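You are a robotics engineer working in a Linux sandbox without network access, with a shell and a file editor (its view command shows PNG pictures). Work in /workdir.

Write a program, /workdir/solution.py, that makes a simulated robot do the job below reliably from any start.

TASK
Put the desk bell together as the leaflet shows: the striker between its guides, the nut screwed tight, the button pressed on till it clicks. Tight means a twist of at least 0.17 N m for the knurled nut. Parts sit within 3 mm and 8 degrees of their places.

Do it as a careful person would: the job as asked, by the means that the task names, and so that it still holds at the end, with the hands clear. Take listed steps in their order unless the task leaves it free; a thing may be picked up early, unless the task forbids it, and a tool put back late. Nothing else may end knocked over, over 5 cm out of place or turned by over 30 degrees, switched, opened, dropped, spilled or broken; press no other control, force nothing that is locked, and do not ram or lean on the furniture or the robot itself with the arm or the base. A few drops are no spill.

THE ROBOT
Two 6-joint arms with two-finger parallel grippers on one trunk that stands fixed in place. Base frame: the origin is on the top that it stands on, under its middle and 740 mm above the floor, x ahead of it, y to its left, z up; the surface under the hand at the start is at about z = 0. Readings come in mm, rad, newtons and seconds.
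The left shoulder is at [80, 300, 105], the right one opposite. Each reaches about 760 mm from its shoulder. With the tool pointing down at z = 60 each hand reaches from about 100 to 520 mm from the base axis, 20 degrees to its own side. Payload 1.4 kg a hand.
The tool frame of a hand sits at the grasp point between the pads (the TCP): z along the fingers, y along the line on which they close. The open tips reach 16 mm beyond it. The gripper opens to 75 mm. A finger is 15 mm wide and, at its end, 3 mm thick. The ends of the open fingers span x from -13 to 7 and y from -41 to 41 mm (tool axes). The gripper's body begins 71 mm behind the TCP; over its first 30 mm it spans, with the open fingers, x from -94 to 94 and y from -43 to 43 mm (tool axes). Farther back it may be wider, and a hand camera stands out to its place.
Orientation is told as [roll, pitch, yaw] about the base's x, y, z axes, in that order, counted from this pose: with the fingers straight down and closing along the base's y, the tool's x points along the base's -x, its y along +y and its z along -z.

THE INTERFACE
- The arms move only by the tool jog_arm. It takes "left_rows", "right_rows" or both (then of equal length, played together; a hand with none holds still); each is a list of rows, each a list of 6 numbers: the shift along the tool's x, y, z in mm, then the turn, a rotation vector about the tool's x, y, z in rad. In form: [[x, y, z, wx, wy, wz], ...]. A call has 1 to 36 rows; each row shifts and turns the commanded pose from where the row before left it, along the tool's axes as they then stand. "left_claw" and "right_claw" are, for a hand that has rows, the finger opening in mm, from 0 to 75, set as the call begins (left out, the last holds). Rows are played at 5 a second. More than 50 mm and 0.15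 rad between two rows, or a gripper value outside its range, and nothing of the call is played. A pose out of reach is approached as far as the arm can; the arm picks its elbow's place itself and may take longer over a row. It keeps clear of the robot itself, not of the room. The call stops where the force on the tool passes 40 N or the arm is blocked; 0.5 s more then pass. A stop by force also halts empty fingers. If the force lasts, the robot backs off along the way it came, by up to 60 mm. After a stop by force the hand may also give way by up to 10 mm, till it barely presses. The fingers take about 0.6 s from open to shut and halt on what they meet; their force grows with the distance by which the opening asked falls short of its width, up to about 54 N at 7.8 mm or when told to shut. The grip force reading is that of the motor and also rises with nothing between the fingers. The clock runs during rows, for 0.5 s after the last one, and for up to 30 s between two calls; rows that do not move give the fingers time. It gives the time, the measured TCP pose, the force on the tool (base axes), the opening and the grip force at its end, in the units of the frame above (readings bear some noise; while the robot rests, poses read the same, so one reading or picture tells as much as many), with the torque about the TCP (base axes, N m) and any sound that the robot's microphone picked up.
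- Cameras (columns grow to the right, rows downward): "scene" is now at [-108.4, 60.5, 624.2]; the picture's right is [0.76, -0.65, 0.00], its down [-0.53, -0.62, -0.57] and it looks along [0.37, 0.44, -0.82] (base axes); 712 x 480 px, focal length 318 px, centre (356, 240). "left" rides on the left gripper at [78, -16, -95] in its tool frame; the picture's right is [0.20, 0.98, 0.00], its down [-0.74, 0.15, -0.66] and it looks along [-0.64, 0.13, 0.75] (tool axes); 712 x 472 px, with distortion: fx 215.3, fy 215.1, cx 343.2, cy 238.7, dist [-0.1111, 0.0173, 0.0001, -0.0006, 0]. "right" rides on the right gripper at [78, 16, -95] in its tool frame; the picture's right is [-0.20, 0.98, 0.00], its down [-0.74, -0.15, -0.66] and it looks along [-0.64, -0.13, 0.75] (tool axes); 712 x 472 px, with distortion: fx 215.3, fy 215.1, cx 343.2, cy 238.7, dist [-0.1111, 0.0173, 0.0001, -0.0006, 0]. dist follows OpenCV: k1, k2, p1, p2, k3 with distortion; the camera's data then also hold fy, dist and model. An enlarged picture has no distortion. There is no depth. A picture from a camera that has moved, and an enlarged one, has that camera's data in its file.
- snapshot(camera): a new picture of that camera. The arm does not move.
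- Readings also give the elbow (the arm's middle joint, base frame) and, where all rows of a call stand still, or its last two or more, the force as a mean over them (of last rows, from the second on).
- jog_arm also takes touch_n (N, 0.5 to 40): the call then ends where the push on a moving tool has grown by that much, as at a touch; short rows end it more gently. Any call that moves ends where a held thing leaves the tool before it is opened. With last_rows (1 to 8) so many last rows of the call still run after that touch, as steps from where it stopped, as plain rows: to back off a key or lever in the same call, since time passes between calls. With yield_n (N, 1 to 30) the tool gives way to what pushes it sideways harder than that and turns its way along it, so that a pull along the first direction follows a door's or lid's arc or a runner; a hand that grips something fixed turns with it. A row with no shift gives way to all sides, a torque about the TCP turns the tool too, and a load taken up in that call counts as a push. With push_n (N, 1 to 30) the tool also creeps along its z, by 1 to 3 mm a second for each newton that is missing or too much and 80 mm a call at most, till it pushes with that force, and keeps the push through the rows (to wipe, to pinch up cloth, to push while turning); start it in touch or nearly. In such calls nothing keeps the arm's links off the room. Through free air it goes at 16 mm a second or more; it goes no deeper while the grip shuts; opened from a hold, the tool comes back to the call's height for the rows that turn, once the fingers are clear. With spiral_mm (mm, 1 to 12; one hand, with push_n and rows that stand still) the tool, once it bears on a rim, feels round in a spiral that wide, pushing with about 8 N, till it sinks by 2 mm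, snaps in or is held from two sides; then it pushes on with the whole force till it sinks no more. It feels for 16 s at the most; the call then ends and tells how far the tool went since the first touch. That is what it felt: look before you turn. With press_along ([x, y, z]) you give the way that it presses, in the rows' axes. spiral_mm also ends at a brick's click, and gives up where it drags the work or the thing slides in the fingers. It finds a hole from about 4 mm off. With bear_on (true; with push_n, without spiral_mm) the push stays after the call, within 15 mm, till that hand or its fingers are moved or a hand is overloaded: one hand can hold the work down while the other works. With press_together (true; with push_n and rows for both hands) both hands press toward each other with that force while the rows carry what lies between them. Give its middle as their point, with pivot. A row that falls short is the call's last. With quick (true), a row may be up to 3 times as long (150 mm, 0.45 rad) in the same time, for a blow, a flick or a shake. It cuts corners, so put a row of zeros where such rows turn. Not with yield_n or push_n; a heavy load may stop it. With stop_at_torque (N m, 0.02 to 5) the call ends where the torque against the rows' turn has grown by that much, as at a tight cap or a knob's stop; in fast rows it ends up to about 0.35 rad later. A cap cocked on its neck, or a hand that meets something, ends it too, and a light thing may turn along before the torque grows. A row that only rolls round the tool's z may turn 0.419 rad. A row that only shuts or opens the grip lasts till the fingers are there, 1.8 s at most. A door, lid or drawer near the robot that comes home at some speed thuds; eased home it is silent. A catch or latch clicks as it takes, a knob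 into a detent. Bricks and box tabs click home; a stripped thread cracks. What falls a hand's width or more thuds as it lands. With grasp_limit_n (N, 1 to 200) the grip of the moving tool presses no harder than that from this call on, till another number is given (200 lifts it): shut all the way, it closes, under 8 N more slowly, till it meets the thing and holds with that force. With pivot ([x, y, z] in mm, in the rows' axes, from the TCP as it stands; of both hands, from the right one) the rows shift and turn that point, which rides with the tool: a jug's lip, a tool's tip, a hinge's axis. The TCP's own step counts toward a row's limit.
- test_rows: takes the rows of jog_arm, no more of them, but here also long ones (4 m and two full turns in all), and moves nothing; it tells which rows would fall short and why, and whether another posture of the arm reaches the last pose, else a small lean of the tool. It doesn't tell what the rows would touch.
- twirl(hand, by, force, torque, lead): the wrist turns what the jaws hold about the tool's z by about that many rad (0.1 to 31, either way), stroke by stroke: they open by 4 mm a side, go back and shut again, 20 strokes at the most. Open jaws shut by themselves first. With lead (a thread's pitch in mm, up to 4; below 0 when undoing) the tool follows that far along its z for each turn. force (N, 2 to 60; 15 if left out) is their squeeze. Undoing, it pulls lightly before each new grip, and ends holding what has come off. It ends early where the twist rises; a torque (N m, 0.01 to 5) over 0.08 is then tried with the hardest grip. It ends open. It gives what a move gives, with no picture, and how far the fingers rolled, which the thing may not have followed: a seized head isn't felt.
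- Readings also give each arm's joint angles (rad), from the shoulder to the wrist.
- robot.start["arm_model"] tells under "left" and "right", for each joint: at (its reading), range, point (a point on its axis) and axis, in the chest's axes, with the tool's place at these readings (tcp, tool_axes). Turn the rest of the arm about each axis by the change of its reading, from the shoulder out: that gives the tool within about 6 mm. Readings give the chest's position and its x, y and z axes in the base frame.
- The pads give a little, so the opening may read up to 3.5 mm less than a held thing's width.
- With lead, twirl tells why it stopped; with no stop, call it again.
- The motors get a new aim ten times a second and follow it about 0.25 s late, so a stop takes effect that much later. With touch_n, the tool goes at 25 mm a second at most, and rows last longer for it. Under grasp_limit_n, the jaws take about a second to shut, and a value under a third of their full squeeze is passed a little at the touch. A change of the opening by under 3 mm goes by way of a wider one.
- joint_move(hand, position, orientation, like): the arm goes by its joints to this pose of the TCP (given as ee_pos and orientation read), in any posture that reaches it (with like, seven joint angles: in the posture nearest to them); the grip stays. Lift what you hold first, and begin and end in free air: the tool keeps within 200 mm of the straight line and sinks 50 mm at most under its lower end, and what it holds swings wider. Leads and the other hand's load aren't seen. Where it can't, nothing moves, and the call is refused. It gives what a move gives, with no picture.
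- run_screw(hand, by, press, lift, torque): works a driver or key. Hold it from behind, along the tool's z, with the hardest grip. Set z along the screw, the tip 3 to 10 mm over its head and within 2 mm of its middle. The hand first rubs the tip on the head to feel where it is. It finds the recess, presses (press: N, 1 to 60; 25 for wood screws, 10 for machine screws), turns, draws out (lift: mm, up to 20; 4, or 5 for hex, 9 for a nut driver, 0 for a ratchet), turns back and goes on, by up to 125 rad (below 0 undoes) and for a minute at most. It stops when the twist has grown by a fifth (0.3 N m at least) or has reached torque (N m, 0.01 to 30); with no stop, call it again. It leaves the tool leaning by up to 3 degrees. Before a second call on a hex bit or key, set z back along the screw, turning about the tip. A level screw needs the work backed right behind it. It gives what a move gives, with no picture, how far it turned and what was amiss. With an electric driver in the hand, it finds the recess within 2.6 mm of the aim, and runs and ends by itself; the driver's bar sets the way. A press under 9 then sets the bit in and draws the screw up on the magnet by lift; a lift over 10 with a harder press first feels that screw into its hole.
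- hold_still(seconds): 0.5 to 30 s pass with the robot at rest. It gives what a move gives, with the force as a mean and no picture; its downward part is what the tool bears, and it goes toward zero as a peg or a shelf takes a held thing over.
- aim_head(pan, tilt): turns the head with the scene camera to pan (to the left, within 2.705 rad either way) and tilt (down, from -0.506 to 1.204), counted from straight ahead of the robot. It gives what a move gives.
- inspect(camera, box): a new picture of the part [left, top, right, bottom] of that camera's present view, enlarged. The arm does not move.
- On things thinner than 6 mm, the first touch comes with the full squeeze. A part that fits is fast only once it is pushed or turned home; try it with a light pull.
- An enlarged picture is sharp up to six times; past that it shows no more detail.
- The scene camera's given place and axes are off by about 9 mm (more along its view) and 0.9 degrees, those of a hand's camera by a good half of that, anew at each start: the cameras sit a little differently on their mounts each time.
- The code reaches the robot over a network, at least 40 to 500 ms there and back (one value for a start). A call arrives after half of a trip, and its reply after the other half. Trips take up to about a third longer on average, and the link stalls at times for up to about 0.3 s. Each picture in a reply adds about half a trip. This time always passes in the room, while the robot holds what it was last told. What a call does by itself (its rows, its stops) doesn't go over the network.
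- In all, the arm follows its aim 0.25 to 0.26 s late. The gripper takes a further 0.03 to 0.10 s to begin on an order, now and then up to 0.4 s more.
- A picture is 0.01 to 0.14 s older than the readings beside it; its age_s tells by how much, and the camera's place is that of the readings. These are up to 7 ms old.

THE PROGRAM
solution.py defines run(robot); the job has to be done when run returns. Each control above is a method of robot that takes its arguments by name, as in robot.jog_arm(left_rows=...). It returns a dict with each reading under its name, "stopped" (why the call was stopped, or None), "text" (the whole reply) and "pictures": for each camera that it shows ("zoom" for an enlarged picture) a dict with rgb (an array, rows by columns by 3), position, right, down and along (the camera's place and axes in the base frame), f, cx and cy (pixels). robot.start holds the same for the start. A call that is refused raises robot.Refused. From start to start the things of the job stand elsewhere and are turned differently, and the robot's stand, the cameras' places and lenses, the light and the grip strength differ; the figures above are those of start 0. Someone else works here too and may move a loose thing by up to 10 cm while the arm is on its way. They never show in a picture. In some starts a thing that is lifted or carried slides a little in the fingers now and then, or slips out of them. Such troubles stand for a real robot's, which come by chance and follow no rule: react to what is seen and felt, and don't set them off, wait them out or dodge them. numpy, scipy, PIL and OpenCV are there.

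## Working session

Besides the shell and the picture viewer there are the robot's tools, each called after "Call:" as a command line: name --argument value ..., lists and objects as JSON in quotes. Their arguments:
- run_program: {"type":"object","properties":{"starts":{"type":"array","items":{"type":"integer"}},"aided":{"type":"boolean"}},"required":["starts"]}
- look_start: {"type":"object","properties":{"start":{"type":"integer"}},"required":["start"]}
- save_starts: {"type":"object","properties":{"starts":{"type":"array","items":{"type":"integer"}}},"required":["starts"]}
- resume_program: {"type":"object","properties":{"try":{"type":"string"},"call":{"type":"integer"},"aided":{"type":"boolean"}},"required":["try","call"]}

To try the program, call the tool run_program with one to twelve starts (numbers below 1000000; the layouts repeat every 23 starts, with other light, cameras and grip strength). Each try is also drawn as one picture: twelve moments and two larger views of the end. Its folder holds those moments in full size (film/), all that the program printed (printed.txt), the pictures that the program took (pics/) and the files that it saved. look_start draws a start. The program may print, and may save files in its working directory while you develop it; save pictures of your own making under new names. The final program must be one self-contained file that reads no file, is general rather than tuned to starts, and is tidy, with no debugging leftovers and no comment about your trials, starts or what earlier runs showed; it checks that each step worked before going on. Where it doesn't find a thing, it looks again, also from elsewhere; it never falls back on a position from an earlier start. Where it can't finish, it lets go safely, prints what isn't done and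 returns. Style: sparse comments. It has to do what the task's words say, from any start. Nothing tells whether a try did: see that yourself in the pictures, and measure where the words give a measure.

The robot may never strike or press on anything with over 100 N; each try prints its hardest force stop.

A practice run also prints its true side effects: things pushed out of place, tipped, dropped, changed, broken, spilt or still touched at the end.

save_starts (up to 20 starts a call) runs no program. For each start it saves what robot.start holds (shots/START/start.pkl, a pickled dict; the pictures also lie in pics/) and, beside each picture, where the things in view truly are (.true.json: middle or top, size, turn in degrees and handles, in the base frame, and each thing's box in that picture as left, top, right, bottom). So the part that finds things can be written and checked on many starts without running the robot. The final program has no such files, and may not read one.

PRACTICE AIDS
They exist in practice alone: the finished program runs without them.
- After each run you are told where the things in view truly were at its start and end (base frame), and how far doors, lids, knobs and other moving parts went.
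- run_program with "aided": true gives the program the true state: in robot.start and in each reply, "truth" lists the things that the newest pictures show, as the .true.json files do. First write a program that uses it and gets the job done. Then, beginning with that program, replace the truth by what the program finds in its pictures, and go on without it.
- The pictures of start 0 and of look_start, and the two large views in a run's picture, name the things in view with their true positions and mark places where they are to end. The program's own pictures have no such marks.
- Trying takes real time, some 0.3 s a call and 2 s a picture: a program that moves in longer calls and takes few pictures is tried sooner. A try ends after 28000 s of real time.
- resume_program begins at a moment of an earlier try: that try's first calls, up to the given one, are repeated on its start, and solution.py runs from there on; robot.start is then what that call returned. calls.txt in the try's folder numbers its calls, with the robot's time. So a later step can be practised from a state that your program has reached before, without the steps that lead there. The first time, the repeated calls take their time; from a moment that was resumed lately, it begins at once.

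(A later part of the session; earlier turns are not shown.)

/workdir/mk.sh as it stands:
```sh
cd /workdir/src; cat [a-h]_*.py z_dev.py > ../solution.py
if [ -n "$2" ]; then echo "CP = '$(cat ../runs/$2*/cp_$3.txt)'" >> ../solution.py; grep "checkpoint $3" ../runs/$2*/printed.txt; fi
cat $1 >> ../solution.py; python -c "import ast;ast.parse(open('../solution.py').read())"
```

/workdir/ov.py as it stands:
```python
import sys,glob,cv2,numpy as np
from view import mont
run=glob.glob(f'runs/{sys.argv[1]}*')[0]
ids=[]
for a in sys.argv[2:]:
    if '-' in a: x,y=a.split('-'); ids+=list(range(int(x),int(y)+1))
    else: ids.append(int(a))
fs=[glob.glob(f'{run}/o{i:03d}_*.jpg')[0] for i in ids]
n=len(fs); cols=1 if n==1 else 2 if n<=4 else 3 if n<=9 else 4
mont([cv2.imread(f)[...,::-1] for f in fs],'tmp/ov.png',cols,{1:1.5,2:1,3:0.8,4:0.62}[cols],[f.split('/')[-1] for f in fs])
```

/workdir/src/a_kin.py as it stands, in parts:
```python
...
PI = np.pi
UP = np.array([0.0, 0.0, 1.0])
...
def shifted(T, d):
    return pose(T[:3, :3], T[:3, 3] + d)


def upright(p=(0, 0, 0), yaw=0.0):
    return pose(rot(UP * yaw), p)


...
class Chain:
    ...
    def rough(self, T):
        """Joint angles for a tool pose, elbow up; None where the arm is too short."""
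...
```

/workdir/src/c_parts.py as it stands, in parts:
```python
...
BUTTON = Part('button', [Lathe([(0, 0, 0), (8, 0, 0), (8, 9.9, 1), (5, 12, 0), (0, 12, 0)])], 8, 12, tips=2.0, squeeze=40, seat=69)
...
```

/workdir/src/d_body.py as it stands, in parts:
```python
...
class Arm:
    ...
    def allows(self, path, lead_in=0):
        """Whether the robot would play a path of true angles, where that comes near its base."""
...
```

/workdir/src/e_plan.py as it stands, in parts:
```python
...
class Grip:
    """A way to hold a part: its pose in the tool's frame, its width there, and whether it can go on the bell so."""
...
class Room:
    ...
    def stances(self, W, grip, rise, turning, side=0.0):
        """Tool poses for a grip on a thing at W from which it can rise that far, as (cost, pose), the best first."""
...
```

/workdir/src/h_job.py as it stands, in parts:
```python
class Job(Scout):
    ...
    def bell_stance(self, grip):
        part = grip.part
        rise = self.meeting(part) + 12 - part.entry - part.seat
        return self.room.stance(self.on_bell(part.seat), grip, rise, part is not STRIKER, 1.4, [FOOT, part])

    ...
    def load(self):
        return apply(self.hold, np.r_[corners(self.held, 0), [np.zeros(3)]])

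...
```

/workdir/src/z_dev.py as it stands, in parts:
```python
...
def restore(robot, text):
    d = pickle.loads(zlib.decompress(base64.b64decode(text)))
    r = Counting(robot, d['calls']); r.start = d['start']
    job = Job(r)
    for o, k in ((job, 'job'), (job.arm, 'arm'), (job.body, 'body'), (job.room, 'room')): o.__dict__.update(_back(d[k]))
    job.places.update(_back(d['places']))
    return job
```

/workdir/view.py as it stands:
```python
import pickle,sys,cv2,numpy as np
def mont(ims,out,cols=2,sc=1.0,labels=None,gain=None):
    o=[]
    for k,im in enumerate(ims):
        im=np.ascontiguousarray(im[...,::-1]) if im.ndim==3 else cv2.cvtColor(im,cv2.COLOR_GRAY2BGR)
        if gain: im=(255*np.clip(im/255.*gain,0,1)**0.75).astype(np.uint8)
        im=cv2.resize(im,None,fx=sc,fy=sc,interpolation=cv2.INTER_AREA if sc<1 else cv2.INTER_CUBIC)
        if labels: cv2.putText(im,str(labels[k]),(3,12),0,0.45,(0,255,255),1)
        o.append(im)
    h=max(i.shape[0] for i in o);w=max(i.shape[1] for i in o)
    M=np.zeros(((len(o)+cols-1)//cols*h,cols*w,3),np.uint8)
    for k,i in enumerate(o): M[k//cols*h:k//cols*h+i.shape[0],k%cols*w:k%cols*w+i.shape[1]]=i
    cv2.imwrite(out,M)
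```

Call:
run_program --starts '[1,2,3,4]' --aided true

```text
start 1: the program ran to its end; ended at 584 s after 469 calls; force stops 0; side effects: none; picture: runs/029_start1/film.png
truly, at the start (base frame, mm): bell foot middle [280.0, 373.0, 28.0], turned -81.0 degrees; bell striker middle [419.0, 412.0, 8.0], turned 60.0 degrees; bell spacer middle [530.0, 391.0, 11.0], turned -171.0 degrees; bell gong middle [242.0, 221.0, 14.0], turned 153.0 degrees; bell plunger middle [578.0, 538.0, 36.0], turned -152.0 degrees; knurled nut middle [311.0, 278.0, 5.0], turned -50.0 degrees; bell button middle [144.0, 317.0, 6.0], turned -152.0 degrees; bell parts board middle [534.0, 515.0, 13.0], turned -152.0 degrees
truly, at the end (base frame, mm): bell foot middle [332.0, 339.0, 28.0], turned -86.0 degrees; bell gong middle [333.0, 339.0, 31.0], turned 5.0 degrees; knurled nut middle [332.0, 339.0, 50.0], turned -67.0 degrees; bell button middle [332.0, 339.0, 75.0], turned -101.0 degrees; bell parts board middle [533.0, 514.0, 13.0], turned -152.0 degrees; bell leaflet middle [606.0, 225.0, 133.0], turned -130.0 degrees
-1.52]
 554.5 [149] button 0.718 True [134.42 319.56   0.05] -118.250 moved [-0.49  0.15 -0.01] sur 5.643 scale 0.997
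 554.5 before [ 1.76 -1.27 -2.37]
 557.2 shut 14.900 39.200
 557.2 [150] held button 0.415 d [-0.35  2.07  2.29] [-0.13 -0.19 -0.  ] y -0.553 scale 1.024
 558.9 [151] held button 0.452 d [-0.02 -0.58 -0.77] [-0.18  0.37  0.  ] y 0.057 scale 0.992
 565.9 [152] held button 0.506 d [-0.08 -0.02 -0.52] [-0.18 -0.01  0.  ] y -0.100 scale 0.996
 565.9 [153] foot 0.814 True [325.65 341.99   0.04] -81.225 moved [-0.05 -0.31  0.1 ] sur 2.497 scale 1.001
 568.0 [154] held button 0.503 d [-0.06 -0.27 -0.31] [-0.11  0.15  0.  ] y 0.033 scale 0.997
 568.0 [155] foot 0.811 True [325.58 341.94   0.04] -81.225 moved [-0.07 -0.05  0.01] sur 1.871 scale 1.000
 568.0 aside [1.04 0.53] gap 4.481 lean [ 0.48 -0.2 ]
 570.8 centred [ 0.33 -0.15]
 570.8 [156] held button 0.545 d [-0.11 -0.44 -0.7 ] [-0.12  0.06  0.  ] y 0.267 scale 0.993
 570.8 [157] foot 0.841 True [325.45 341.91   0.08] -81.225 moved [-0.13 -0.03  0.03] sur 2.918 scale 1.003
 570.8 aside [ 0.36 -0.16] gap 4.543 lean [1.24 0.22]
 572.9 [158] held button 0.559 d [-0.07 -0.06 -0.39] [-0.09  0.01  0.  ] y 0.164 scale 0.997
 572.9 [159] foot 0.814 True [325.33 341.67   0.1 ] -81.225 moved [-0.12 -0.24  0.02] sur 1.645 scale 1.001
 572.9 entered [ 0.03 -0.94 -5.67] [-2.4, -2.5, -0.2]
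 574.7 press 6 [1.8, -0.5, 1.9] [-0.68 -1.03 68.4 ] False
 575.8 press 11 [0.7, -1.2, 7.7] [-3.54 -0.6  67.25] False
 576.9 press 16 [0.9, -0.1, 14.1] [-4.16 -0.27 66.31] False
 577.9 press 20 [0.9, -0.8, 17.1] [-4.44  0.32 65.42] False
 579.2 [160] held button 0.530 d [0.06 0.15 0.29] [-0.09  0.    0.  ] y 0.045 scale 1.003
 579.2 [161] foot 0.806 True [325.38 342.13   0.11] -81.225 moved [0.05 0.46 0.01] sur 1.568 scale 1.002
 579.2 seated [-1.69  0.38 67.65] 69 [0.8, -0.5, 2.5]
 582.4 [162] foot 0.800 True [325.24 342.02   0.15] -81.225 moved [-0.14 -0.1   0.04] sur 4.077 scale 1.004
 582.4 [163] on bell button 0.903 [ 0.48 -0.04 69.12] [ 0.43 -0.59 67.84] [-0.15  0.   -0.  ]
DONE
[('bell foot', [332.0, 339.0, 28.0], -86.0, 0), ('bell striker', [333.0, 332.0, 20.0], -91.0, 0), ('bell spacer', [332.0, 339.0, 28.0], 171.0, 0), ('fibre washer', [333.0, 339.0, 41.0], 9.0, 0), ('bell gong', [333.0, 339.0, 31.0], 5.0, 0), ('knurled nut', [332.0, 339.0, 50.0], -67.0, 0), ('bell button', [332.0, 339.0, 75.0], -101.0, 0), ('bell parts board', [533.0, 514.0, 13.0], -152.0, 0), ('bell leaflet', [606.0, 225.0, 133.0], -130.0, 0)]

start 2: the program ran to its end; ended at 764 s after 505 calls; force stops 0; side effects: none; picture: runs/029_start2/film.png
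truly, at the start (base frame, mm): bell foot middle [413.0, 333.0, 28.0], turned 160.0 degrees; bell striker middle [418.0, 502.0, 8.0], turned -34.0 degrees; bell spacer middle [273.0, 352.0, 11.0], turned 157.0 degrees; fibre washer middle [490.0, 439.0, 16.0], turned -155.0 degrees; bell gong middle [307.0, 270.0, 14.0], turned -77.0 degrees; bell plunger middle [581.0, 480.0, 36.0], turned -155.0 degrees; knurled nut middle [230.0, 397.0, 5.0], turned -108.0 degrees; bell button middle [128.0, 243.0, 6.0], turned -107.0 degrees; bell parts board middle [536.0, 460.0, 13.0], turned -155.0 degrees
truly, at the end (base frame, mm): bell foot middle [414.0, 333.0, 28.0], turned 158.0 degrees; bell gong middle [413.0, 333.0, 31.0], turned 0.0 degrees; bell plunger middle [413.0, 334.0, 48.0], turned -84.0 degrees; knurled nut middle [414.0, 333.0, 50.0], turned -56.0 degrees; bell button middle [128.0, 243.0, 6.0], turned -107.0 degrees; bell parts board middle [534.0, 459.0, 13.0], turned -154.0 degrees; bell leaflet middle [563.0, 134.0, 133.0], turned -130.0 degrees
[ 0.07 -0.08  0.  ] y 0.114 scale 0.987
 696.4 [138] foot 0.729 True [422.77 330.27  -0.12] 160.302 moved [ 0.53 -0.02  0.18] sur 9.110 scale 0.997
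 699.1 [139] held plunger 0.659 d [-6.29 -1.2  -2.32] [0.37 0.27 0.  ] y 0.926 scale 0.956
 699.1 [140] foot 0.733 True [423.06 330.74  -0.13] 160.302 moved [ 0.29  0.46 -0.01] sur 7.963 scale 0.999
 699.1 aside [-0.81  1.58] gap 7.259 lean [-1.47  0.03]
 705.9 centred [0.51 0.83]
 705.9 [141] held plunger 0.649 d [-4.05 -0.82 -1.55] [0.18 0.24 0.  ] y 0.884 scale 0.972
 705.9 [142] foot 0.736 True [422.99 330.85  -0.14] 160.302 moved [-0.07  0.11 -0.01] sur 6.129 scale 1.000
 705.9 aside [ 0.09 -0.59] gap 6.442 lean [-1.58 -0.59]
 708.6 centred [ 0.15 -0.09]
 708.6 [143] held plunger 0.654 d [-3.8  -0.71 -1.51] [-0.08  0.01  0.  ] y 0.996 scale 0.973
 708.6 [144] foot 0.720 True [422.98 330.99  -0.14] 160.302 moved [-0.01  0.14  0.  ] sur 1.691 scale 1.000
 708.6 aside [ 0.16 -1.08] gap 5.898 lean [-1.5  -0.63]
 712.9 centred [0.07 0.2 ]
 712.9 [145] held plunger 0.653 d [-4.93 -1.09 -1.85] [ 0.3   0.37 -0.  ] y 1.490 scale 0.966
 712.9 [146] foot 0.719 True [422.96 331.09  -0.13] 160.302 moved [-0.02  0.11  0.  ] sur 1.564 scale 1.001
 712.9 aside [-0.04 -1.37] gap 5.517 lean [-1.92 -0.97]
 719.5 centred [-0.16 -0.02]
 721.1 [147] held plunger 0.737 d [3.03 1.07 1.28] [1.02 0.42 0.  ] y -0.056 scale 1.023
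 721.1 [148] foot 0.719 True [422.98 330.89  -0.15] 160.302 moved [ 0.02 -0.2  -0.02] sur 2.512 scale 1.001
 721.1 entered [ 0.37 -0.03 -7.38] [-0.5, 0.8, 1.4]
 724.3 [149] held plunger 0.611 d [3.09 0.42 3.22] [-0.68 -0.12  0.  ] y 0.113 scale 1.027
 724.3 [150] held plunger 0.718 d [3.47 0.59 3.35] [-1.43 -0.01 -0.  ] y -0.042 scale 1.030
 724.3 [151] foot 0.700 True [422.92 331.62  -0.16] 160.302 moved [-0.06  0.73 -0.01] sur 3.245 scale 0.997
 724.3 seated [ 0.85 -1.86 24.83] 20 [0.0, 0.7, 3.7]
 729.6 [152] foot 0.705 True [422.89 331.5   -0.16] 160.302 moved [-0.03 -0.12  0.  ] sur 2.494 scale 1.002
 729.6 [153] on bell plunger 0.745 [ 0.3   0.11 19.83] [-0.29  1.79 20.54] [0.47 0.09 0.  ]
checkpoint beforebutton after call 431
FAILED the button is out of reach
[('bell foot', [414.0, 333.0, 28.0], 158.0, 0), ('bell gong', [413.0, 333.0, 31.0], 0.0, 0), ('bell plunger', [413.0, 334.0, 48.0], -84.0, 0), ('knurled nut', [414.0, 333.0, 50.0], -56.0, 0), ('bell button', [128.0, 243.0, 6.0], -107.0, 0), ('bell parts board', [534.0, 459.0, 13.0], -154.0, 0), ('bell leaflet', [563.0, 134.0, 133.0], -130.0, 0)]

start 3: the program ran to its end; ended at 639 s after 489 calls; force stops 0; side effects: none; picture: runs/029_start3/film.png
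truly, at the start (base frame, mm): bell foot middle [350.0, 391.0, 28.0], turned -56.0 degrees; bell striker middle [315.0, 533.0, 8.0], turned -163.0 degrees; bell spacer middle [429.0, 475.0, 11.0], turned 80.0 degrees; fibre washer middle [512.0, 432.0, 16.0], turned -124.0 degrees; bell gong middle [239.0, 451.0, 14.0], turned 44.0 degrees; bell plunger middle [568.0, 514.0, 36.0], turned -124.0 degrees; knurled nut middle [269.0, 256.0, 5.0], turned -170.0 degrees; bell button middle [171.0, 179.0, 6.0], turned 106.0 degrees; bell parts board middle [540.0, 473.0, 13.0], turned -124.0 degrees
truly, at the end (base frame, mm): bell foot middle [398.0, 330.0, 28.0], turned -61.0 degrees; bell gong middle [398.0, 330.0, 31.0], turned 166.0 degrees; bell plunger middle [398.0, 330.0, 48.0], turned 148.0 degrees; knurled nut middle [398.0, 330.0, 50.0], turned 96.0 degrees; bell button middle [398.0, 330.0, 75.0], turned 48.0 degrees; bell leaflet middle [587.0, 264.0, 133.0], turned -129.0 degrees; bell parts board middle [541.0, 473.0, 13.0], turned -123.0 degrees
1
 605.0 [167] held button 0.844 d [-0.3  -0.17 -0.43] [-0.05 -0.33  0.  ] y 0.462 scale 0.996
 605.0 [168] foot 0.721 True [384.31 331.75   0.02] -57.037 moved [ 0.6  -0.18  0.  ] sur 9.277 scale 0.999
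 605.0 aside [ 4.32 -1.62] gap 2.346 lean [ 0.78 -0.26]
 611.9 centred [ 0.74 -0.43]
 611.9 [169] held button 0.848 d [-0.32 -0.13 -0.46] [-0.01 -0.07  0.  ] y 0.441 scale 0.996
 611.9 [170] foot 0.710 True [384.27 331.35   0.01] -57.037 moved [-0.04 -0.4  -0.01] sur 4.465 scale 0.998
 611.9 aside [ 0.54 -1.2 ] gap 1.972 lean [ 0.9 -0. ]
 618.8 centred [ 0.88 -0.06]
 618.8 [171] held button 0.807 d [-0.09 -0.04 -0.15] [ 0.11 -0.11 -0.  ] y 0.407 scale 0.999
 618.8 [172] foot 0.717 True [384.28 331.32   0.  ] -57.037 moved [ 0.01 -0.03 -0.01] sur 0.191 scale 0.999
 618.8 aside [ 0.97 -0.14] gap 2.252 lean [0.92 0.01]
 625.7 centred [-0.13  0.66]
 625.7 [173] held button 0.762 d [-0.09 -0.04 -0.12] [-0.06 -0.14 -0.  ] y 0.402 scale 0.999
 625.7 [174] foot 0.715 True [384.3  331.28  -0.01] -57.037 moved [ 0.02 -0.04 -0.01] sur 0.603 scale 0.999
 625.7 aside [0.04 0.56] gap 2.385 lean [ 0.83 -0.16]
 629.5 centred [-0.11  0.53]
 630.7 [175] held button 0.832 d [-0.04 -0.02 -0.04] [-0.19 -0.04 -0.  ] y 0.395 scale 1.000
 630.7 [176] foot 0.721 True [384.24 331.13  -0.01] -57.037 moved [-0.05 -0.15  0.  ] sur 0.314 scale 1.000
 630.7 entered [-0.03 -0.74 -6.17] [-2.7, 0.2, 0.3]
 632.5 press 6 [0.2, 0.7, 2.0] [ 0.33 -0.42 68.09] False
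      SOUND/STOP 633.6 snap None
 633.6 press 11 [-0.8, -0.1, 6.6] [ 1.84  0.52 65.43] True
 634.8 [177] held button 0.823 d [0.08 0.   0.12] [-0.18  0.01  0.  ] y 0.411 scale 1.001
 634.8 [178] foot 0.734 True [383.96 331.77  -0.02] -57.037 moved [-0.28  0.64 -0.01] sur 2.645 scale 0.999
 634.8 seated [ 1.55  0.42 66.  ] 69 [-0.6, 0.2, 2.2]
 638.0 [179] foot 0.707 True [384.1  331.4    0.01] -57.037 moved [ 0.14 -0.37  0.03] sur 12.612 scale 1.000
 638.0 [180] on bell button 0.799 [-0.   -0.05 68.94] [ 1.41 -0.14 66.61] [-0.05  0.48 -0.  ]
DONE
[('bell foot', [398.0, 330.0, 28.0], -61.0, 0), ('bell striker', [401.0, 324.0, 20.0], -66.0, 0), ('bell spacer', [398.0, 330.0, 28.0], -43.0, 0), ('fibre washer', [398.0, 330.0, 41.0], -152.0, 0), ('bell gong', [398.0, 330.0, 31.0], 166.0, 0), ('bell plunger', [398.0, 330.0, 48.0], 148.0, 0), ('knurled nut', [398.0, 330.0, 50.0], 96.0, 0), ('bell button', [398.0, 330.0, 75.0], 48.0, 0), ('bell leaflet', [587.0, 264.0, 133.0], -129.0, 0), ('bell parts board', [541.0, 473.0, 13.0], -123.0, 0)]

start 4: the program ran to its end; ended at 588 s after 451 calls; force stops 0; side effects: bell plunger is still touched; picture: runs/029_start4/film.png
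truly, at the start (base frame, mm): bell foot middle [406.0, 314.0, 28.0], turned 146.0 degrees; bell striker middle [445.0, 419.0, 8.0], turned -57.0 degrees; bell spacer middle [330.0, 610.0, 11.0], turned 2.0 degrees; bell gong middle [266.0, 244.0, 14.0], turned -13.0 degrees; knurled nut middle [224.0, 367.0, 5.0], turned 73.0 degrees; bell button middle [109.0, 219.0, 6.0], turned 23.0 degrees; bell leaflet middle [631.0, 203.0, 133.0], turned -133.0 degrees; bell parts board middle [557.0, 476.0, 13.0], turned -118.0 degrees
truly, at the end (base frame, mm): bell foot middle [405.0, 313.0, 28.0], turned 143.0 degrees; bell gong middle [405.0, 313.0, 31.0], turned 28.0 degrees; bell plunger middle [406.0, 314.0, 114.0], turned 142.0 degrees; knurled nut middle [405.0, 313.0, 50.0], turned 119.0 degrees; bell button middle [109.0, 219.0, 6.0], turned 23.0 degrees; bell leaflet middle [631.0, 203.0, 133.0], turned -133.0 degrees; bell parts board middle [557.0, 474.0, 13.0], turned -120.0 degrees
9.46   7.96] -151.750 moved [ 0.42  0.   -0.  ] sur 1.761 scale 0.996
 548.7 before [-2.83 -3.4   4.33]
 551.9 shut 7.500 41.600
 551.9 [140] held plunger 0.195 d [-2.55 -1.85 -2.31] [0.2  0.02 0.  ] y -2.097 scale 0.973
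 553.7 [141] held plunger 0.212 d [ 2.41 -0.86 -0.65] [0.68 0.27 0.  ] y -2.230 scale 1.013
 553.7 [142] held plunger 0.246 d [ 1.07 -1.22 -0.71] [-0.23  0.    0.  ] y -2.135 scale 1.003
 553.7 AGAIN the plunger is not held as it was
 562.9 [143] held plunger 0.434 d [-4.21 -3.3  -0.57] [ 1.07  0.41 -0.  ] y -1.143 scale 0.964
 562.9 [144] held plunger 0.239 d [-3.76 -3.34 -2.8 ] [ 0.63  0.15 -0.  ] y -0.836 scale 0.961
 562.9 [145] held plunger 0.263 d [-3.39 -2.84 -2.48] [ 0.86  0.31 -0.  ] y -1.282 scale 0.966
 562.9 AGAIN the plunger is not held as it was
 568.3 [146] held plunger 0.448 d [ 0.66 -1.56  1.65] [1.15 0.68 0.  ] y -2.069 scale 1.005
 568.3 [147] held plunger 0.231 d [ 1.38 -1.31 -1.09] [ 0.47  0.25 -0.  ] y -1.955 scale 1.003
 568.3 [148] held plunger 0.272 d [-2.38 -2.49 -2.18] [ 0.94  0.29 -0.  ] y -1.453 scale 0.973
 568.3 AGAIN the plunger is not held as it was
 573.8 [149] held plunger 0.454 d [-0.63 -1.99  0.94] [ 1.24  0.4  -0.  ] y -1.846 scale 0.993
 573.8 [150] held plunger 0.257 d [-1.95 -2.67 -2.22] [ 0.77  0.19 -0.  ] y -1.188 scale 0.976
 573.8 [151] held plunger 0.272 d [-1.39 -2.24 -2.  ] [-0.29 -0.   -0.  ] y -1.515 scale 0.981
 573.8 AGAIN the plunger is not held as it was
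 579.3 [152] held plunger 0.447 d [-1.61 -2.29  0.32] [ 1.11  0.39 -0.  ] y -1.691 scale 0.985
 579.3 [153] held plunger 0.259 d [-2.22 -2.64 -2.23] [ 0.44 -0.02 -0.  ] y -1.264 scale 0.974
 579.3 [154] held plunger 0.278 d [-2.16 -2.56 -2.22] [-0.22 -0.32  0.  ] y -1.332 scale 0.975
 579.3 AGAIN the plunger is not held as it was
 584.7 [155] held plunger 0.497 d [-7.26 -5.17 -4.29] [ 2.46  1.04 -0.  ] y 0.387 scale 0.933
 584.7 [156] held plunger 0.251 d [-1.73 -2.36 -2.01] [ 0.31 -0.06 -0.  ] y -1.466 scale 0.978
 584.7 [157] held plunger 0.273 d [-1.38 -2.17 -1.91] [-0.25 -0.2   0.  ] y -1.588 scale 0.981
 584.7 AGAIN the plunger is not held as it was
FAILED the plunger is not held as it was
[('bell foot', [405.0, 313.0, 28.0], 143.0, 0), ('bell gong', [405.0, 313.0, 31.0], 28.0, 0), ('bell plunger', [406.0, 314.0, 114.0], 142.0, 5), ('knurled nut', [405.0, 313.0, 50.0], 119.0, 0), ('bell button', [109.0, 219.0, 6.0], 23.0, 0), ('bell leaflet', [631.0, 203.0, 133.0], -133.0, 0), ('bell parts board', [557.0, 474.0, 13.0], -120.0, 0)]
```

```bash
cd /workdir && cat > summ.py <<'E'
import sys,glob,re
for d in sorted(glob.glob(f'runs/{sys.argv[1]}*'),key=lambda d:(d.split('_')[0],int(d.split('start')[1]))):
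    if len(sys.argv)>2 and d.split('start')[1] not in sys.argv[2:]: continue
    print('=====',d)
    for l in open(d+'/printed.txt'):
        l=l.rstrip()
        m=re.search(r'\] (?:held |on bell )?\w+ (0\.\d+)',l)
        if re.search(r'AGAIN|SOUND|LOCATE|FAILED|DONE|lost|foot est| grip |before \[|Error|Traceback|sweep|False \[|seated',l) or (m and float(m.group(1))<0.5): print(l[:170])
E
python summ.py 029 1 2
```

```text
===== runs/029_start1
  18.3 [3] foot 0.093 False [272.05 374.96  -0.01] -82.806 moved [0. 0. 0.] sur 0.821 scale 1.038
  21.3 [4] foot 0.137 False [272.05 374.96  -0.01] -82.806 moved [0. 0. 0.] sur 0.821 scale 1.012
  24.0 [5] foot 0.123 False [272.05 374.96  -0.01] -82.806 moved [0. 0. 0.] sur 0.821 scale 0.978
  28.4 [6] foot 0.125 False [272.05 374.96  -0.01] -82.806 moved [0. 0. 0.] sur 0.821 scale 0.982
  32.3 [7] foot 0.152 False [272.05 374.96  -0.01] -82.806 moved [0. 0. 0.] sur 0.821 scale 0.952
  35.1 [8] foot 0.121 False [272.05 374.96  -0.01] -82.806 moved [0. 0. 0.] sur 0.821 scale 0.960
foot est [272.05 374.96  -0.01] -82.80565405850446 true {'name': 'bell foot', 'centre': [333.0, 338.0, 28.0], 'size': [84.0, 84.0, 55.0], 'yaw': -81.0, 'tilt': 0, 'foot_t
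  52.2 grip striker 0 11.000 [-0.39  0.61  1.43  1.1   1.57  0.66]
  66.5 before [ 0.91 -0.35  1.46]
  79.8 [16] foot 0.208 False [272.05 374.96  -0.01] -82.806 moved [0. 0. 0.] sur 7.422 scale 1.023
  79.8 [17] foot 0.214 False [272.05 374.96  -0.01] -82.806 moved [0. 0. 0.] sur 7.422 scale 0.946
  79.8 AGAIN the foot is not where it was
LOCATE {'name': 'bell foot', 'centre': [333.0, 338.0, 28.0], 'size': [84.0, 84.0, 55.0], 'yaw': -81.0, 'tilt': 0, 'foot_top_z': [0.0, 55.0]}
  95.3 seated [ 0.35  0.48 14.98] 13 [0.0, 0.3, 1.6]
  98.8 grip spacer 0 16.880 [-0.1   0.85  1.    1.29  1.57 -1.71]
 111.8 before [ 0.15  1.03 -1.17]
 133.1 seated [ 0.34  0.25 17.05] 17 [-0.5, 0.7, 2.1]
 137.2 grip washer 0.120 22 [-0.42  0.93  0.84  1.25  1.58  0.07]
 153.2 before [ 0.98 -0.2   1.12]
 170.8 seated [-0.21  0.56 38.61] 39 [4.9, 0.0, -0.2]
 173.6 grip gong 0 58 [ 0.42 -0.01  2.29  0.87  1.57 -0.05]
 180.6 [68] gong 0.383 False [242. 221.   0.] 153.000 moved [0. 0. 0.] sur 7.691 scale 1.032
 180.6 [69] gong 0.488 True [230.73 221.16   0.01] 153.000 moved [-11.27   0.16   0.01] sur 0.060 scale 1.002
 192.1 before [-0.09  0.18 -0.8 ]
 210.9 seated [ 0.39  0.11 17.39] 17 [3.9, -0.6, 0.7]
 214.3 grip nut 0 25.000 [ 0.26  0.04  2.23  0.87  1.57 -1.4 ]
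 224.2 before [-0.4  -0.04 -0.44]
 238.6 seated [-0.    0.01 49.6 ] 45 [-5.2, 0.7, 1.5]
 242.7 sweep 0 4.100
 489.2 grip plunger 0.620 9.000 [-0.42  0.8   1.02  0.71  1.61  0.05]
 500.7 before [0.63 0.2  0.48]
 524.9 seated [ 0.28 -0.36 19.71] 20 [3.9, 1.8, 1.6]
 528.0 grip button -0.300 16 [-0.66 -0.21  2.55  1.08  1.45  0.4 ]
      SOUND/STOP 536.6 None stopped in row 29 (left hand): the arm was blocked (arm near the robot's body); the commanded pose is now the measured one
 537.5 AGAIN the arm was stopped on its way
 538.3 grip button -0.300 16 [-0.66 -0.21  2.55  1.08  1.45  0.4 ]
 554.5 before [ 1.76 -1.27 -2.37]
 557.2 [150] held button 0.415 d [-0.35  2.07  2.29] [-0.13 -0.19 -0.  ] y -0.553 scale 1.024
 558.9 [151] held button 0.452 d [-0.02 -0.58 -0.77] [-0.18  0.37  0.  ] y 0.057 scale 0.992
 579.2 seated [-1.69  0.38 67.65] 69 [0.8, -0.5, 2.5]
DONE
===== runs/029_start2
foot est [421.15 329.73  -0.02] 160.27067350904304 true {'name': 'bell foot', 'centre': [413.0, 333.0, 28.0], 'size': [84.0, 84.0, 55.0], 'yaw': 160.0, 'tilt': 0, 'foot_t
  65.2 grip striker 0 17.900 [-0.64  0.58  1.51  1.05  1.57  1.51]
  95.5 before [ 1.18  0.84 -0.86]
 137.4 seated [ 0.33 -0.62 12.93] 13 [-1.6, 0.4, 3.4]
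 141.9 grip spacer 0 16.880 [-0.23  0.04  2.17  0.93  1.57 -0.04]
 166.4 before [-0.11 -1.65 -0.24]
 201.6 seated [-0.37  0.23 17.27] 17 [3.7, 0.1, 1.4]
 206.0 grip washer 0.120 22 [-0.31  0.82  1.04  1.16  1.56 -0.07]
 227.6 before [ 0.15 -2.22  0.92]
 243.4 [60] foot 0.379 False [417.25 330.39  -0.03] 160.302 moved [0. 0. 0.] sur 1.104 scale 0.974
 254.7 seated [-0.4  -0.62 39.  ] 39 [5.3, 0.3, 0.4]
 259.1 grip gong 0 58 [ 0.16  0.17  2.09  0.88  1.57 -0.21]
 275.2 before [ 0.22 -0.25 -0.64]
 306.1 seated [ 0.31 -0.01 17.51] 17 [4.5, 1.7, 0.8]
 311.0 grip nut 0 25.000 [-0.51 -0.03  2.3   0.87  1.57 -0.04]
 338.1 before [ 0.46 -1.66 -0.7 ]
 371.0 seated [-0.17  0.23 49.87] 45 [-5.8, -0.9, -0.2]
 376.1 sweep 0 4.000
 656.9 grip plunger 0.500 9.000 [-0.34  0.86  0.87  0.92  1.52 -0.09]
 683.4 before [-4.19  0.62 -0.78]
 687.6 [135] held plunger 0.421 d [0.21 0.25 0.31] [ 0.9  0.2 -0. ] y -0.374 scale 1.002
 724.3 seated [ 0.85 -1.86 24.83] 20 [0.0, 0.7, 3.7]
FAILED the button is out of reach
```

```bash
cd /workdir && python summ.py 029 3 4 | head -100
```

```text
===== runs/029_start3
  18.3 [3] foot 0.077 False [337.54 392.49  -0.01] -59.495 moved [0. 0. 0.] sur 2.162 scale 0.947
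  21.1 [4] foot 0.068 False [337.54 392.49  -0.01] -59.495 moved [0. 0. 0.] sur 2.162 scale 1.051
  23.5 [5] foot 0.103 False [337.54 392.49  -0.01] -59.495 moved [0. 0. 0.] sur 2.162 scale 1.077
  27.6 [6] foot 0.111 False [337.54 392.49  -0.01] -59.495 moved [0. 0. 0.] sur 2.162 scale 0.957
  31.2 [7] foot 0.120 False [337.54 392.49  -0.01] -59.495 moved [0. 0. 0.] sur 2.162 scale 0.977
  33.8 [8] foot 0.123 False [337.54 392.49  -0.01] -59.495 moved [0. 0. 0.] sur 2.162 scale 0.955
foot est [337.54 392.49  -0.01] -59.4952688534881 true {'name': 'bell foot', 'centre': [400.0, 329.0, 28.0], 'size': [84.0, 84.0, 55.0], 'yaw': -57.0, 'tilt': 0, 'foot_to
  50.7 grip striker 0 17.900 [-0.68  0.52  1.6   1.02  1.57 -0.39]
  69.3 before [ 1.12  0.01 -0.87]
  80.9 [16] foot 0.103 False [337.54 392.49  -0.01] -59.495 moved [0. 0. 0.] sur 0.578 scale 1.016
  80.9 [17] foot 0.168 False [337.54 392.49  -0.01] -59.495 moved [0. 0. 0.] sur 0.578 scale 1.131
  80.9 AGAIN the foot is not where it was
LOCATE {'name': 'bell foot', 'centre': [400.0, 329.0, 28.0], 'size': [84.0, 84.0, 55.0], 'yaw': -57.0, 'tilt': 0, 'foot_top_z': [0.0, 55.0]}
  86.9 [19] foot 0.320 False [400. 329.   0.] -57.000 moved [0. 0. 0.] sur 0.578 scale 0.961
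  89.2 [22] foot 0.336 False [387.15 328.16   0.02] -57.895 moved [0. 0. 0.] sur 3.249 scale 0.979
 105.8 seated [ 0.13 -0.13 13.73] 13 [-1.2, -1.7, 3.3]
 109.2 grip spacer 0 16.880 [-0.44  0.76  1.17  1.22  1.57 -0.03]
 128.8 before [ 1.69 -0.55  0.49]
 162.9 seated [-1.61 -0.57 17.41] 17 [3.2, -1.5, 3.3]
 166.0 grip washer 0.120 22 [-0.28  0.93  0.84  1.25  1.56 -0.09]
 186.0 before [ 2.84 -2.26  3.51]
 216.6 seated [ 0.78 -0.01 39.6 ] 39 [5.2, 0.8, 2.5]
 219.5 grip gong 0 58 [-0.71  0.12  2.15  0.87  1.57  0.06]
 231.4 before [ 0.56 -0.57 -1.32]
 252.0 seated [ 0.3  -0.24 17.69] 17 [4.9, -0.2, 1.5]
 255.2 grip nut 0 25.000 [ 0.21  0.04  2.23  0.87  1.57 -0.01]
 269.9 before [0.37 0.93 0.41]
 286.9 seated [-0.25  0.07 49.88] 45 [-4.0, 0.4, 0.0]
 290.6 sweep 0 4.100
 533.2 grip plunger 0.500 9.000 [-0.4   0.86  0.87  0.91  1.57 -0.01]
 544.7 before [-1.51 -0.42  0.8 ]
 574.2 seated [ 1.6  -0.47 18.98] 20 [5.7, 1.7, 1.0]
 577.3 grip button 0 16 [ 0.76 -0.16  2.41  0.89  1.57  0.26]
 594.6 before [ 1.05 -0.71 -0.91]
      SOUND/STOP 633.6 snap None
 634.8 seated [ 1.55  0.42 66.  ] 69 [-0.6, 0.2, 2.2]
DONE
===== runs/029_start4
foot est [404.57 312.49  -0.02] 145.26516207175865 true {'name': 'bell foot', 'centre': [406.0, 314.0, 28.0], 'size': [84.0, 84.0, 55.0], 'yaw': 146.0, 'tilt': 0, 'foot_t
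  51.6 grip striker 0 17.900 [-0.42  0.59  1.5   1.06  1.57  1.32]
  65.0 before [ 0.19  0.54 -0.88]
 108.6 seated [ 0.41  0.78 12.97] 13 [-0.2, -0.3, 5.7]
 112.8 grip spacer 0 16.880 [-0.85  0.77  1.14  1.23  1.57 -0.03]
 127.7 before [ 0.29 -0.71  1.17]
 146.7 seated [-0.77  0.65 17.62] 17 [2.8, 1.1, 2.7]
 149.8 grip washer 0.250 22 [-0.27  0.86  0.98  1.06  1.58  0.02]
 166.2 before [ 0.49  0.14 -1.84]
 210.7 seated [-1.11  0.48 39.31] 39 [2.2, 0.4, 2.1]
 213.6 grip gong 0 58 [0.26 0.04 2.23 0.87 1.57 0.03]
 236.0 before [ 0.07 -1.2  -0.98]
 260.1 seated [ 0.16  0.61 17.56] 17 [5.1, 0.2, 0.8]
 263.4 grip nut 0 25.000 [-0.37 -0.1   2.36  0.88  1.57 -0.08]
 278.0 before [-0.02 -1.08  0.21]
 295.8 seated [ 0.37  0.07 50.79] 45 [-0.5, -0.6, 0.5]
 299.3 sweep 0 4.100
 531.0 grip plunger 0.620 9.000 [-0.39  0.78  1.06  0.69  1.63  0.09]
 548.7 before [-2.83 -3.4   4.33]
 551.9 [140] held plunger 0.195 d [-2.55 -1.85 -2.31] [0.2  0.02 0.  ] y -2.097 scale 0.973
 553.7 [141] held plunger 0.212 d [ 2.41 -0.86 -0.65] [0.68 0.27 0.  ] y -2.230 scale 1.013
 553.7 [142] held plunger 0.246 d [ 1.07 -1.22 -0.71] [-0.23  0.    0.  ] y -2.135 scale 1.003
 553.7 AGAIN the plunger is not held as it was
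 562.9 [143] held plunger 0.434 d [-4.21 -3.3  -0.57] [ 1.07  0.41 -0.  ] y -1.143 scale 0.964
 562.9 [144] held plunger 0.239 d [-3.76 -3.34 -2.8 ] [ 0.63  0.15 -0.  ] y -0.836 scale 0.961
 562.9 [145] held plunger 0.263 d [-3.39 -2.84 -2.48] [ 0.86  0.31 -0.  ] y -1.282 scale 0.966
 562.9 AGAIN the plunger is not held as it was
 568.3 [146] held plunger 0.448 d [ 0.66 -1.56  1.65] [1.15 0.68 0.  ] y -2.069 scale 1.005
 568.3 [147] held plunger 0.231 d [ 1.38 -1.31 -1.09] [ 0.47  0.25 -0.  ] y -1.955 scale 1.003
 568.3 [148] held plunger 0.272 d [-2.38 -2.49 -2.18] [ 0.94  0.29 -0.  ] y -1.453 scale 0.973
 568.3 AGAIN the plunger is not held as it was
 573.8 [149] held plunger 0.454 d [-0.63 -1.99  0.94] [ 1.24  0.4  -0.  ] y -1.846 scale 0.993
 573.8 [150] held plunger 0.257 d [-1.95 -2.67 -2.22] [ 0.77  0.19 -0.  ] y -1.188 scale 0.976
 573.8 [151] held plunger 0.272 d [-1.39 -2.24 -2.  ] [-0.29 -0.   -0.  ] y -1.515 scale 0.981
 573.8 AGAIN the plunger is not held as it was
 579.3 [152] held plunger 0.447 d [-1.61 -2.29  0.32] [ 1.11  0.39 -0.  ] y -1.691 scale 0.985
 579.3 [153] held plunger 0.259 d [-2.22 -2.64 -2.23] [ 0.44 -0.02 -0.  ] y -1.264 scale 0.974
 579.3 [154] held plunger 0.278 d [-2.16 -2.56 -2.22] [-0.22 -0.32  0.  ] y -1.332 scale 0.975
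 579.3 AGAIN the plunger is not held as it was
 584.7 [155] held plunger 0.497 d [-7.26 -5.17 -4.29] [ 2.46  1.04 -0.  ] y 0.387 scale 0.933
 584.7 [156] held plunger 0.251 d [-1.73 -2.36 -2.01] [ 0.31 -0.06 -0.  ] y -1.466 scale 0.978
 584.7 [157] held plunger 0.273 d [-1.38 -2.17 -1.91] [-0.25 -0.2   0.  ] y -1.588 scale 0.981
 584.7 AGAIN the plunger is not held as it was
FAILED the plunger is not held as it was
```

```bash
cd /workdir && grep -A16 "grip plunger" runs/029_start4/printed.txt | cut -c1-170; grep -A16 "grip plunger" runs/029_start2/printed.txt | cut -c1-170;  grep -A14 "grip washer" runs/029_start3/printed.txt | cut -c1-170; sed -i 's/run=glob.glob(f.runs\/{sys.argv\[1\]}\*.)\[0\]/run=sorted(glob.glob(f"runs\/{sys.argv[1]}*"))[0]/' ov.py; python ov.py 029_start4 138 139 140 141 143 144
```

```text
 531.0 grip plunger 0.620 9.000 [-0.39  0.78  1.06  0.69  1.63  0.09]
 535.1 [136] plunger 0.727 True [576.61 519.15   7.99] -151.750 moved [-4.39  0.15 -0.01] sur 0.047 scale 0.999
 536.9 [137] plunger 0.701 True [577.07 519.35   7.99] -151.750 moved [ 0.46  0.2  -0.01] sur 0.374 scale 0.997
 538.3 [138] plunger 0.738 True [577.47 519.46   7.97] -151.750 moved [ 0.4   0.11 -0.02] sur 3.384 scale 0.996
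 538.3 miss [ 0.06 -0.38 -2.02]
 539.9 miss [2.15 0.23 1.35]
 544.1 miss [1.5  0.89 2.51]
 548.7 [139] plunger 0.690 True [577.89 519.46   7.96] -151.750 moved [ 0.42  0.   -0.  ] sur 1.761 scale 0.996
 548.7 before [-2.83 -3.4   4.33]
 551.9 shut 7.500 41.600
 551.9 [140] held plunger 0.195 d [-2.55 -1.85 -2.31] [0.2  0.02 0.  ] y -2.097 scale 0.973
 553.7 [141] held plunger 0.212 d [ 2.41 -0.86 -0.65] [0.68 0.27 0.  ] y -2.230 scale 1.013
 553.7 [142] held plunger 0.246 d [ 1.07 -1.22 -0.71] [-0.23  0.    0.  ] y -2.135 scale 1.003
 553.7 AGAIN the plunger is not held as it was
 562.9 [143] held plunger 0.434 d [-4.21 -3.3  -0.57] [ 1.07  0.41 -0.  ] y -1.143 scale 0.964
 562.9 [144] held plunger 0.239 d [-3.76 -3.34 -2.8 ] [ 0.63  0.15 -0.  ] y -0.836 scale 0.961
 562.9 [145] held plunger 0.263 d [-3.39 -2.84 -2.48] [ 0.86  0.31 -0.  ] y -1.282 scale 0.966
 656.9 grip plunger 0.500 9.000 [-0.34  0.86  0.87  0.92  1.52 -0.09]
 661.3 [131] plunger 0.771 True [587.13 478.38   8.  ] -166.250 moved [ 6.13 -1.62  0.  ] sur 0.023 scale 1.001
 663.8 [132] plunger 0.744 True [587.3  477.68   8.01] -166.250 moved [ 0.16 -0.7   0.  ] sur 2.291 scale 1.001
 666.0 [133] plunger 0.607 True [586.88 477.92   8.01] -166.250 moved [-0.41  0.24 -0.  ] sur 1.505 scale 1.002
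 666.0 miss [ 2.93 -1.63  5.01]
 672.2 miss [ 5.75  3.04 -0.52]
 677.9 miss [ 6.64  2.12 -0.83]
 683.4 [134] plunger 0.695 True [587.   477.69   8.01] -166.250 moved [ 0.12 -0.23  0.  ] sur 0.872 scale 1.000
 683.4 before [-4.19  0.62 -0.78]
 687.6 shut 7.300 34.700
 687.6 [135] held plunger 0.421 d [0.21 0.25 0.31] [ 0.9  0.2 -0. ] y -0.374 scale 1.002
 690.1 [136] held plunger 0.536 d [-2.47 -0.55 -0.99] [0.22 0.54 0.  ] y 0.137 scale 0.982
 696.4 [137] held plunger 0.546 d [-1.75 -0.29 -0.87] [ 0.07 -0.08  0.  ] y 0.114 scale 0.987
 696.4 [138] foot 0.729 True [422.77 330.27  -0.12] 160.302 moved [ 0.53 -0.02  0.18] sur 9.110 scale 0.997
 699.1 [139] held plunger 0.659 d [-6.29 -1.2  -2.32] [0.37 0.27 0.  ] y 0.926 scale 0.956
 699.1 [140] foot 0.733 True [423.06 330.74  -0.13] 160.302 moved [ 0.29  0.46 -0.01] sur 7.963 scale 0.999
 699.1 aside [-0.81  1.58] gap 7.259 lean [-1.47  0.03]
 166.0 grip washer 0.120 22 [-0.28  0.93  0.84  1.25  1.56 -0.09]
 172.1 [58] washer 0.681 True [500.79 433.24  14.  ] -169.000 moved [-11.21   1.24  -0.  ] sur 0.007 scale 0.999
 173.8 [59] washer 0.696 True [500.5  434.    13.99] -169.000 moved [-0.29  0.76 -0.01] sur 1.450 scale 0.999
 175.2 [60] washer 0.688 True [500.54 432.48  13.97] -169.000 moved [ 0.04 -1.53 -0.02] sur 20.142 scale 0.998
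 175.2 miss [ 0.98 -0.1  -2.05]
 176.7 miss [ 1.37 -0.68  3.59]
 181.4 miss [-2.07  1.25 -3.74]
 186.0 [61] washer 0.696 True [500.41 432.46  13.95] -169.000 moved [-0.13 -0.02 -0.01] sur 1.236 scale 0.997
 186.0 before [ 2.84 -2.26  3.51]
 189.7 shut 20.500 16.000
 189.7 [62] held washer 0.656 d [-0.85 -0.22 -0.2 ] [ 0.19 -0.09 -0.  ] y -0.031 scale 0.994
 191.4 [63] held washer 0.621 d [-0.4  -0.19 -0.46] [-0.03  0.15  0.  ] y 0.004 scale 0.995
 196.9 [64] held washer 0.629 d [-0.62 -0.33 -0.72] [ 0.05 -0.29 -0.  ] y 0.111 scale 0.993
 196.9 [65] foot 0.600 True [388.74 329.3   -0.01] -57.037 moved [ 1.27 -0.63  0.05] sur 1.121 scale 1.000
 198.7 [66] held washer 0.563 d [-0.22 -0.06 -0.2 ] [-0.04 -0.07 -0.  ] y 0.022 scale 0.998
```

View /workdir/tmp/ov.png

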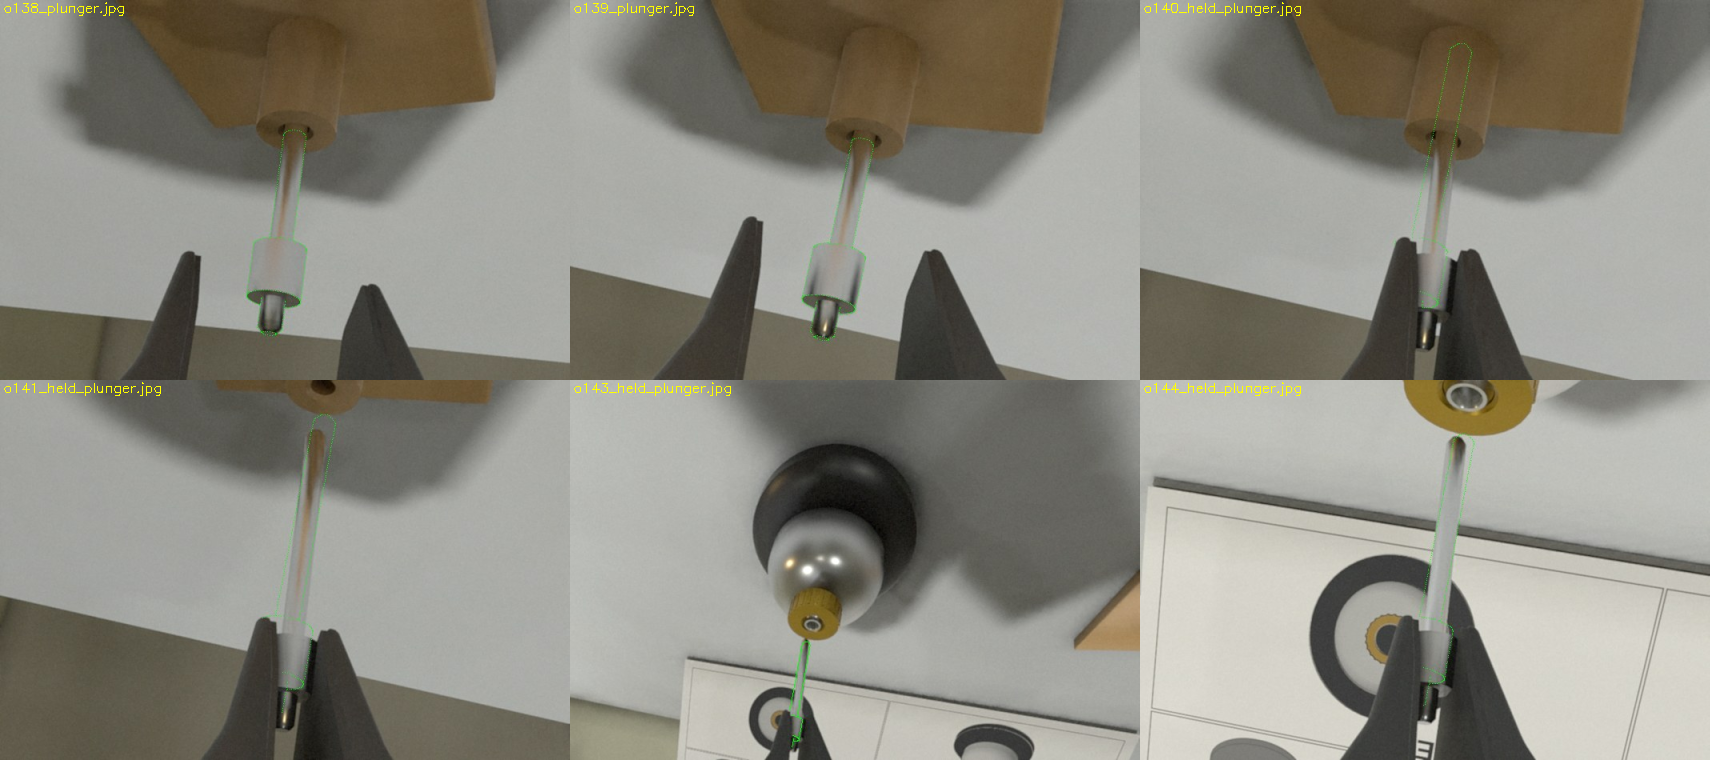

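```bash
cd /workdir && python - <<'E'
import json,numpy as np
out=[]
for s in range(23):
    T={}
    for k in (s,s+23,s+46):
      try:
        for c in ['scene','left','right']:
            for t in json.load(open(f'shots/{k}/pics/000_{c}.true.json'))['things']: T[t['name']]=t
      except FileNotFoundError: pass
    for n,t in T.items():
        d=np.array(t['centre'][:2])-[60,300]
        if np.hypot(*d)<150: out.append((round(np.hypot(*d)),s,n,t['centre'],round(np.degrees(np.arctan2(d[1],d[0])))))
    print(s,len(T),end='; ')
for o in sorted(out): print(o)
E
cat > src/t7.py <<'E'
def run(robot):
    job = restore(robot, CP)
    room, arm = job.room, job.arm
    print(job.body.x[:12] * 1000, job.places[BUTTON][:3, 3])
    for p in ([128, 243], [120, 250]):
      W = upright(p + [0])
      for tilt in (-0.65, -0.55, -0.42, -0.3, -0.15, 0, 0.25):
        grip = Grip(BUTTON, tilt)
        out = []
        for cost, T in sorted(room.stances(W, grip, 28, True), key=lambda c: job.chain.rough(c[1])[5]):
            q = job.chain.rough(T)
            gap = min(room.gap(job.chain.rough(shifted(T, z * UP)), 32, [BUTTON]) for z in (0, 28))
            path = [job.chain.rough(shifted(T, z * UP)) for z in (28, 14, -2)]
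            lead = [np.r_[q[0], -0.3, 1.75, 1.4, PI / 2, 0]]
            ok = arm.allows(lead + path, 1)
            out.append('%.1f:%d%s%s' % (q[5], gap, 'Y' if ok else 'n', 'Y' if ok and room.allows([shifted(T, z * UP) for z in (28, 14, -2)]) else 'n'))
        print(p, tilt, bool(job.bell_stance(grip)), *out)
E
sed -i 's#\$(cat ../runs/\$2\*/cp_\$3.txt)#$(cat ../runs/$2*/cp_$3.txt)#' mk.sh; sh mk.sh t7.py 029_start2 beforebutton
```

```text
0 10; 1 9; 2 9; 3 9; 4 8; 5 9; 6 10; 7 10; 8 10; 9 9; 10 10; 11 8; 12 10; 13 9; 14 12; 15 10; 16 9; 17 8; 18 10; 19 8; 20 8; 21 9; 22 7; (84, 14, 'bell striker', [1.0, 240.0, 8.0], -135)
(85, 5, 'bell button', [137.0, 335.0, 6.0], 24)
(85, 8, 'bell button', [-8.0, 249.0, 6.0], -143)
(86, 1, 'bell button', [144.0, 317.0, 6.0], 11)
(89, 2, 'bell button', [128.0, 243.0, 6.0], -40)
(89, 16, 'bell button', [120.0, 234.0, 6.0], -48)
(95, 0, 'bell button', [155.0, 297.0, 6.0], -2)
(95, 4, 'bell button', [109.0, 219.0, 6.0], -59)
(106, 8, 'bell gong', [148.0, 241.0, 14.0], -34)
(107, 18, 'knurled nut', [120.0, 212.0, 5.0], -56)
(110, 19, 'bell button', [123.0, 390.0, 6.0], 55)
(112, 10, 'bell spacer', [140.0, 221.0, 11.0], -45)
(113, 10, 'bell striker', [172.0, 316.0, 8.0], 8)
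(114, 18, 'bell striker', [174.0, 290.0, 8.0], -5)
(121, 9, 'knurled nut', [147.0, 216.0, 5.0], -44)
(134, 6, 'bell button', [154.0, 204.0, 6.0], -46)
(135, 21, 'bell button', [195.0, 292.0, 6.0], -3)
(137, 13, 'bell button', [190.0, 258.0, 6.0], -18)
(138, 12, 'knurled nut', [151.0, 196.0, 5.0], -49)
(139, 10, 'bell button', [23.0, 166.0, 6.0], -105)
(148, 11, 'bell button', [166.0, 196.0, 6.0], -44)
checkpoint beforebutton after call 431
```

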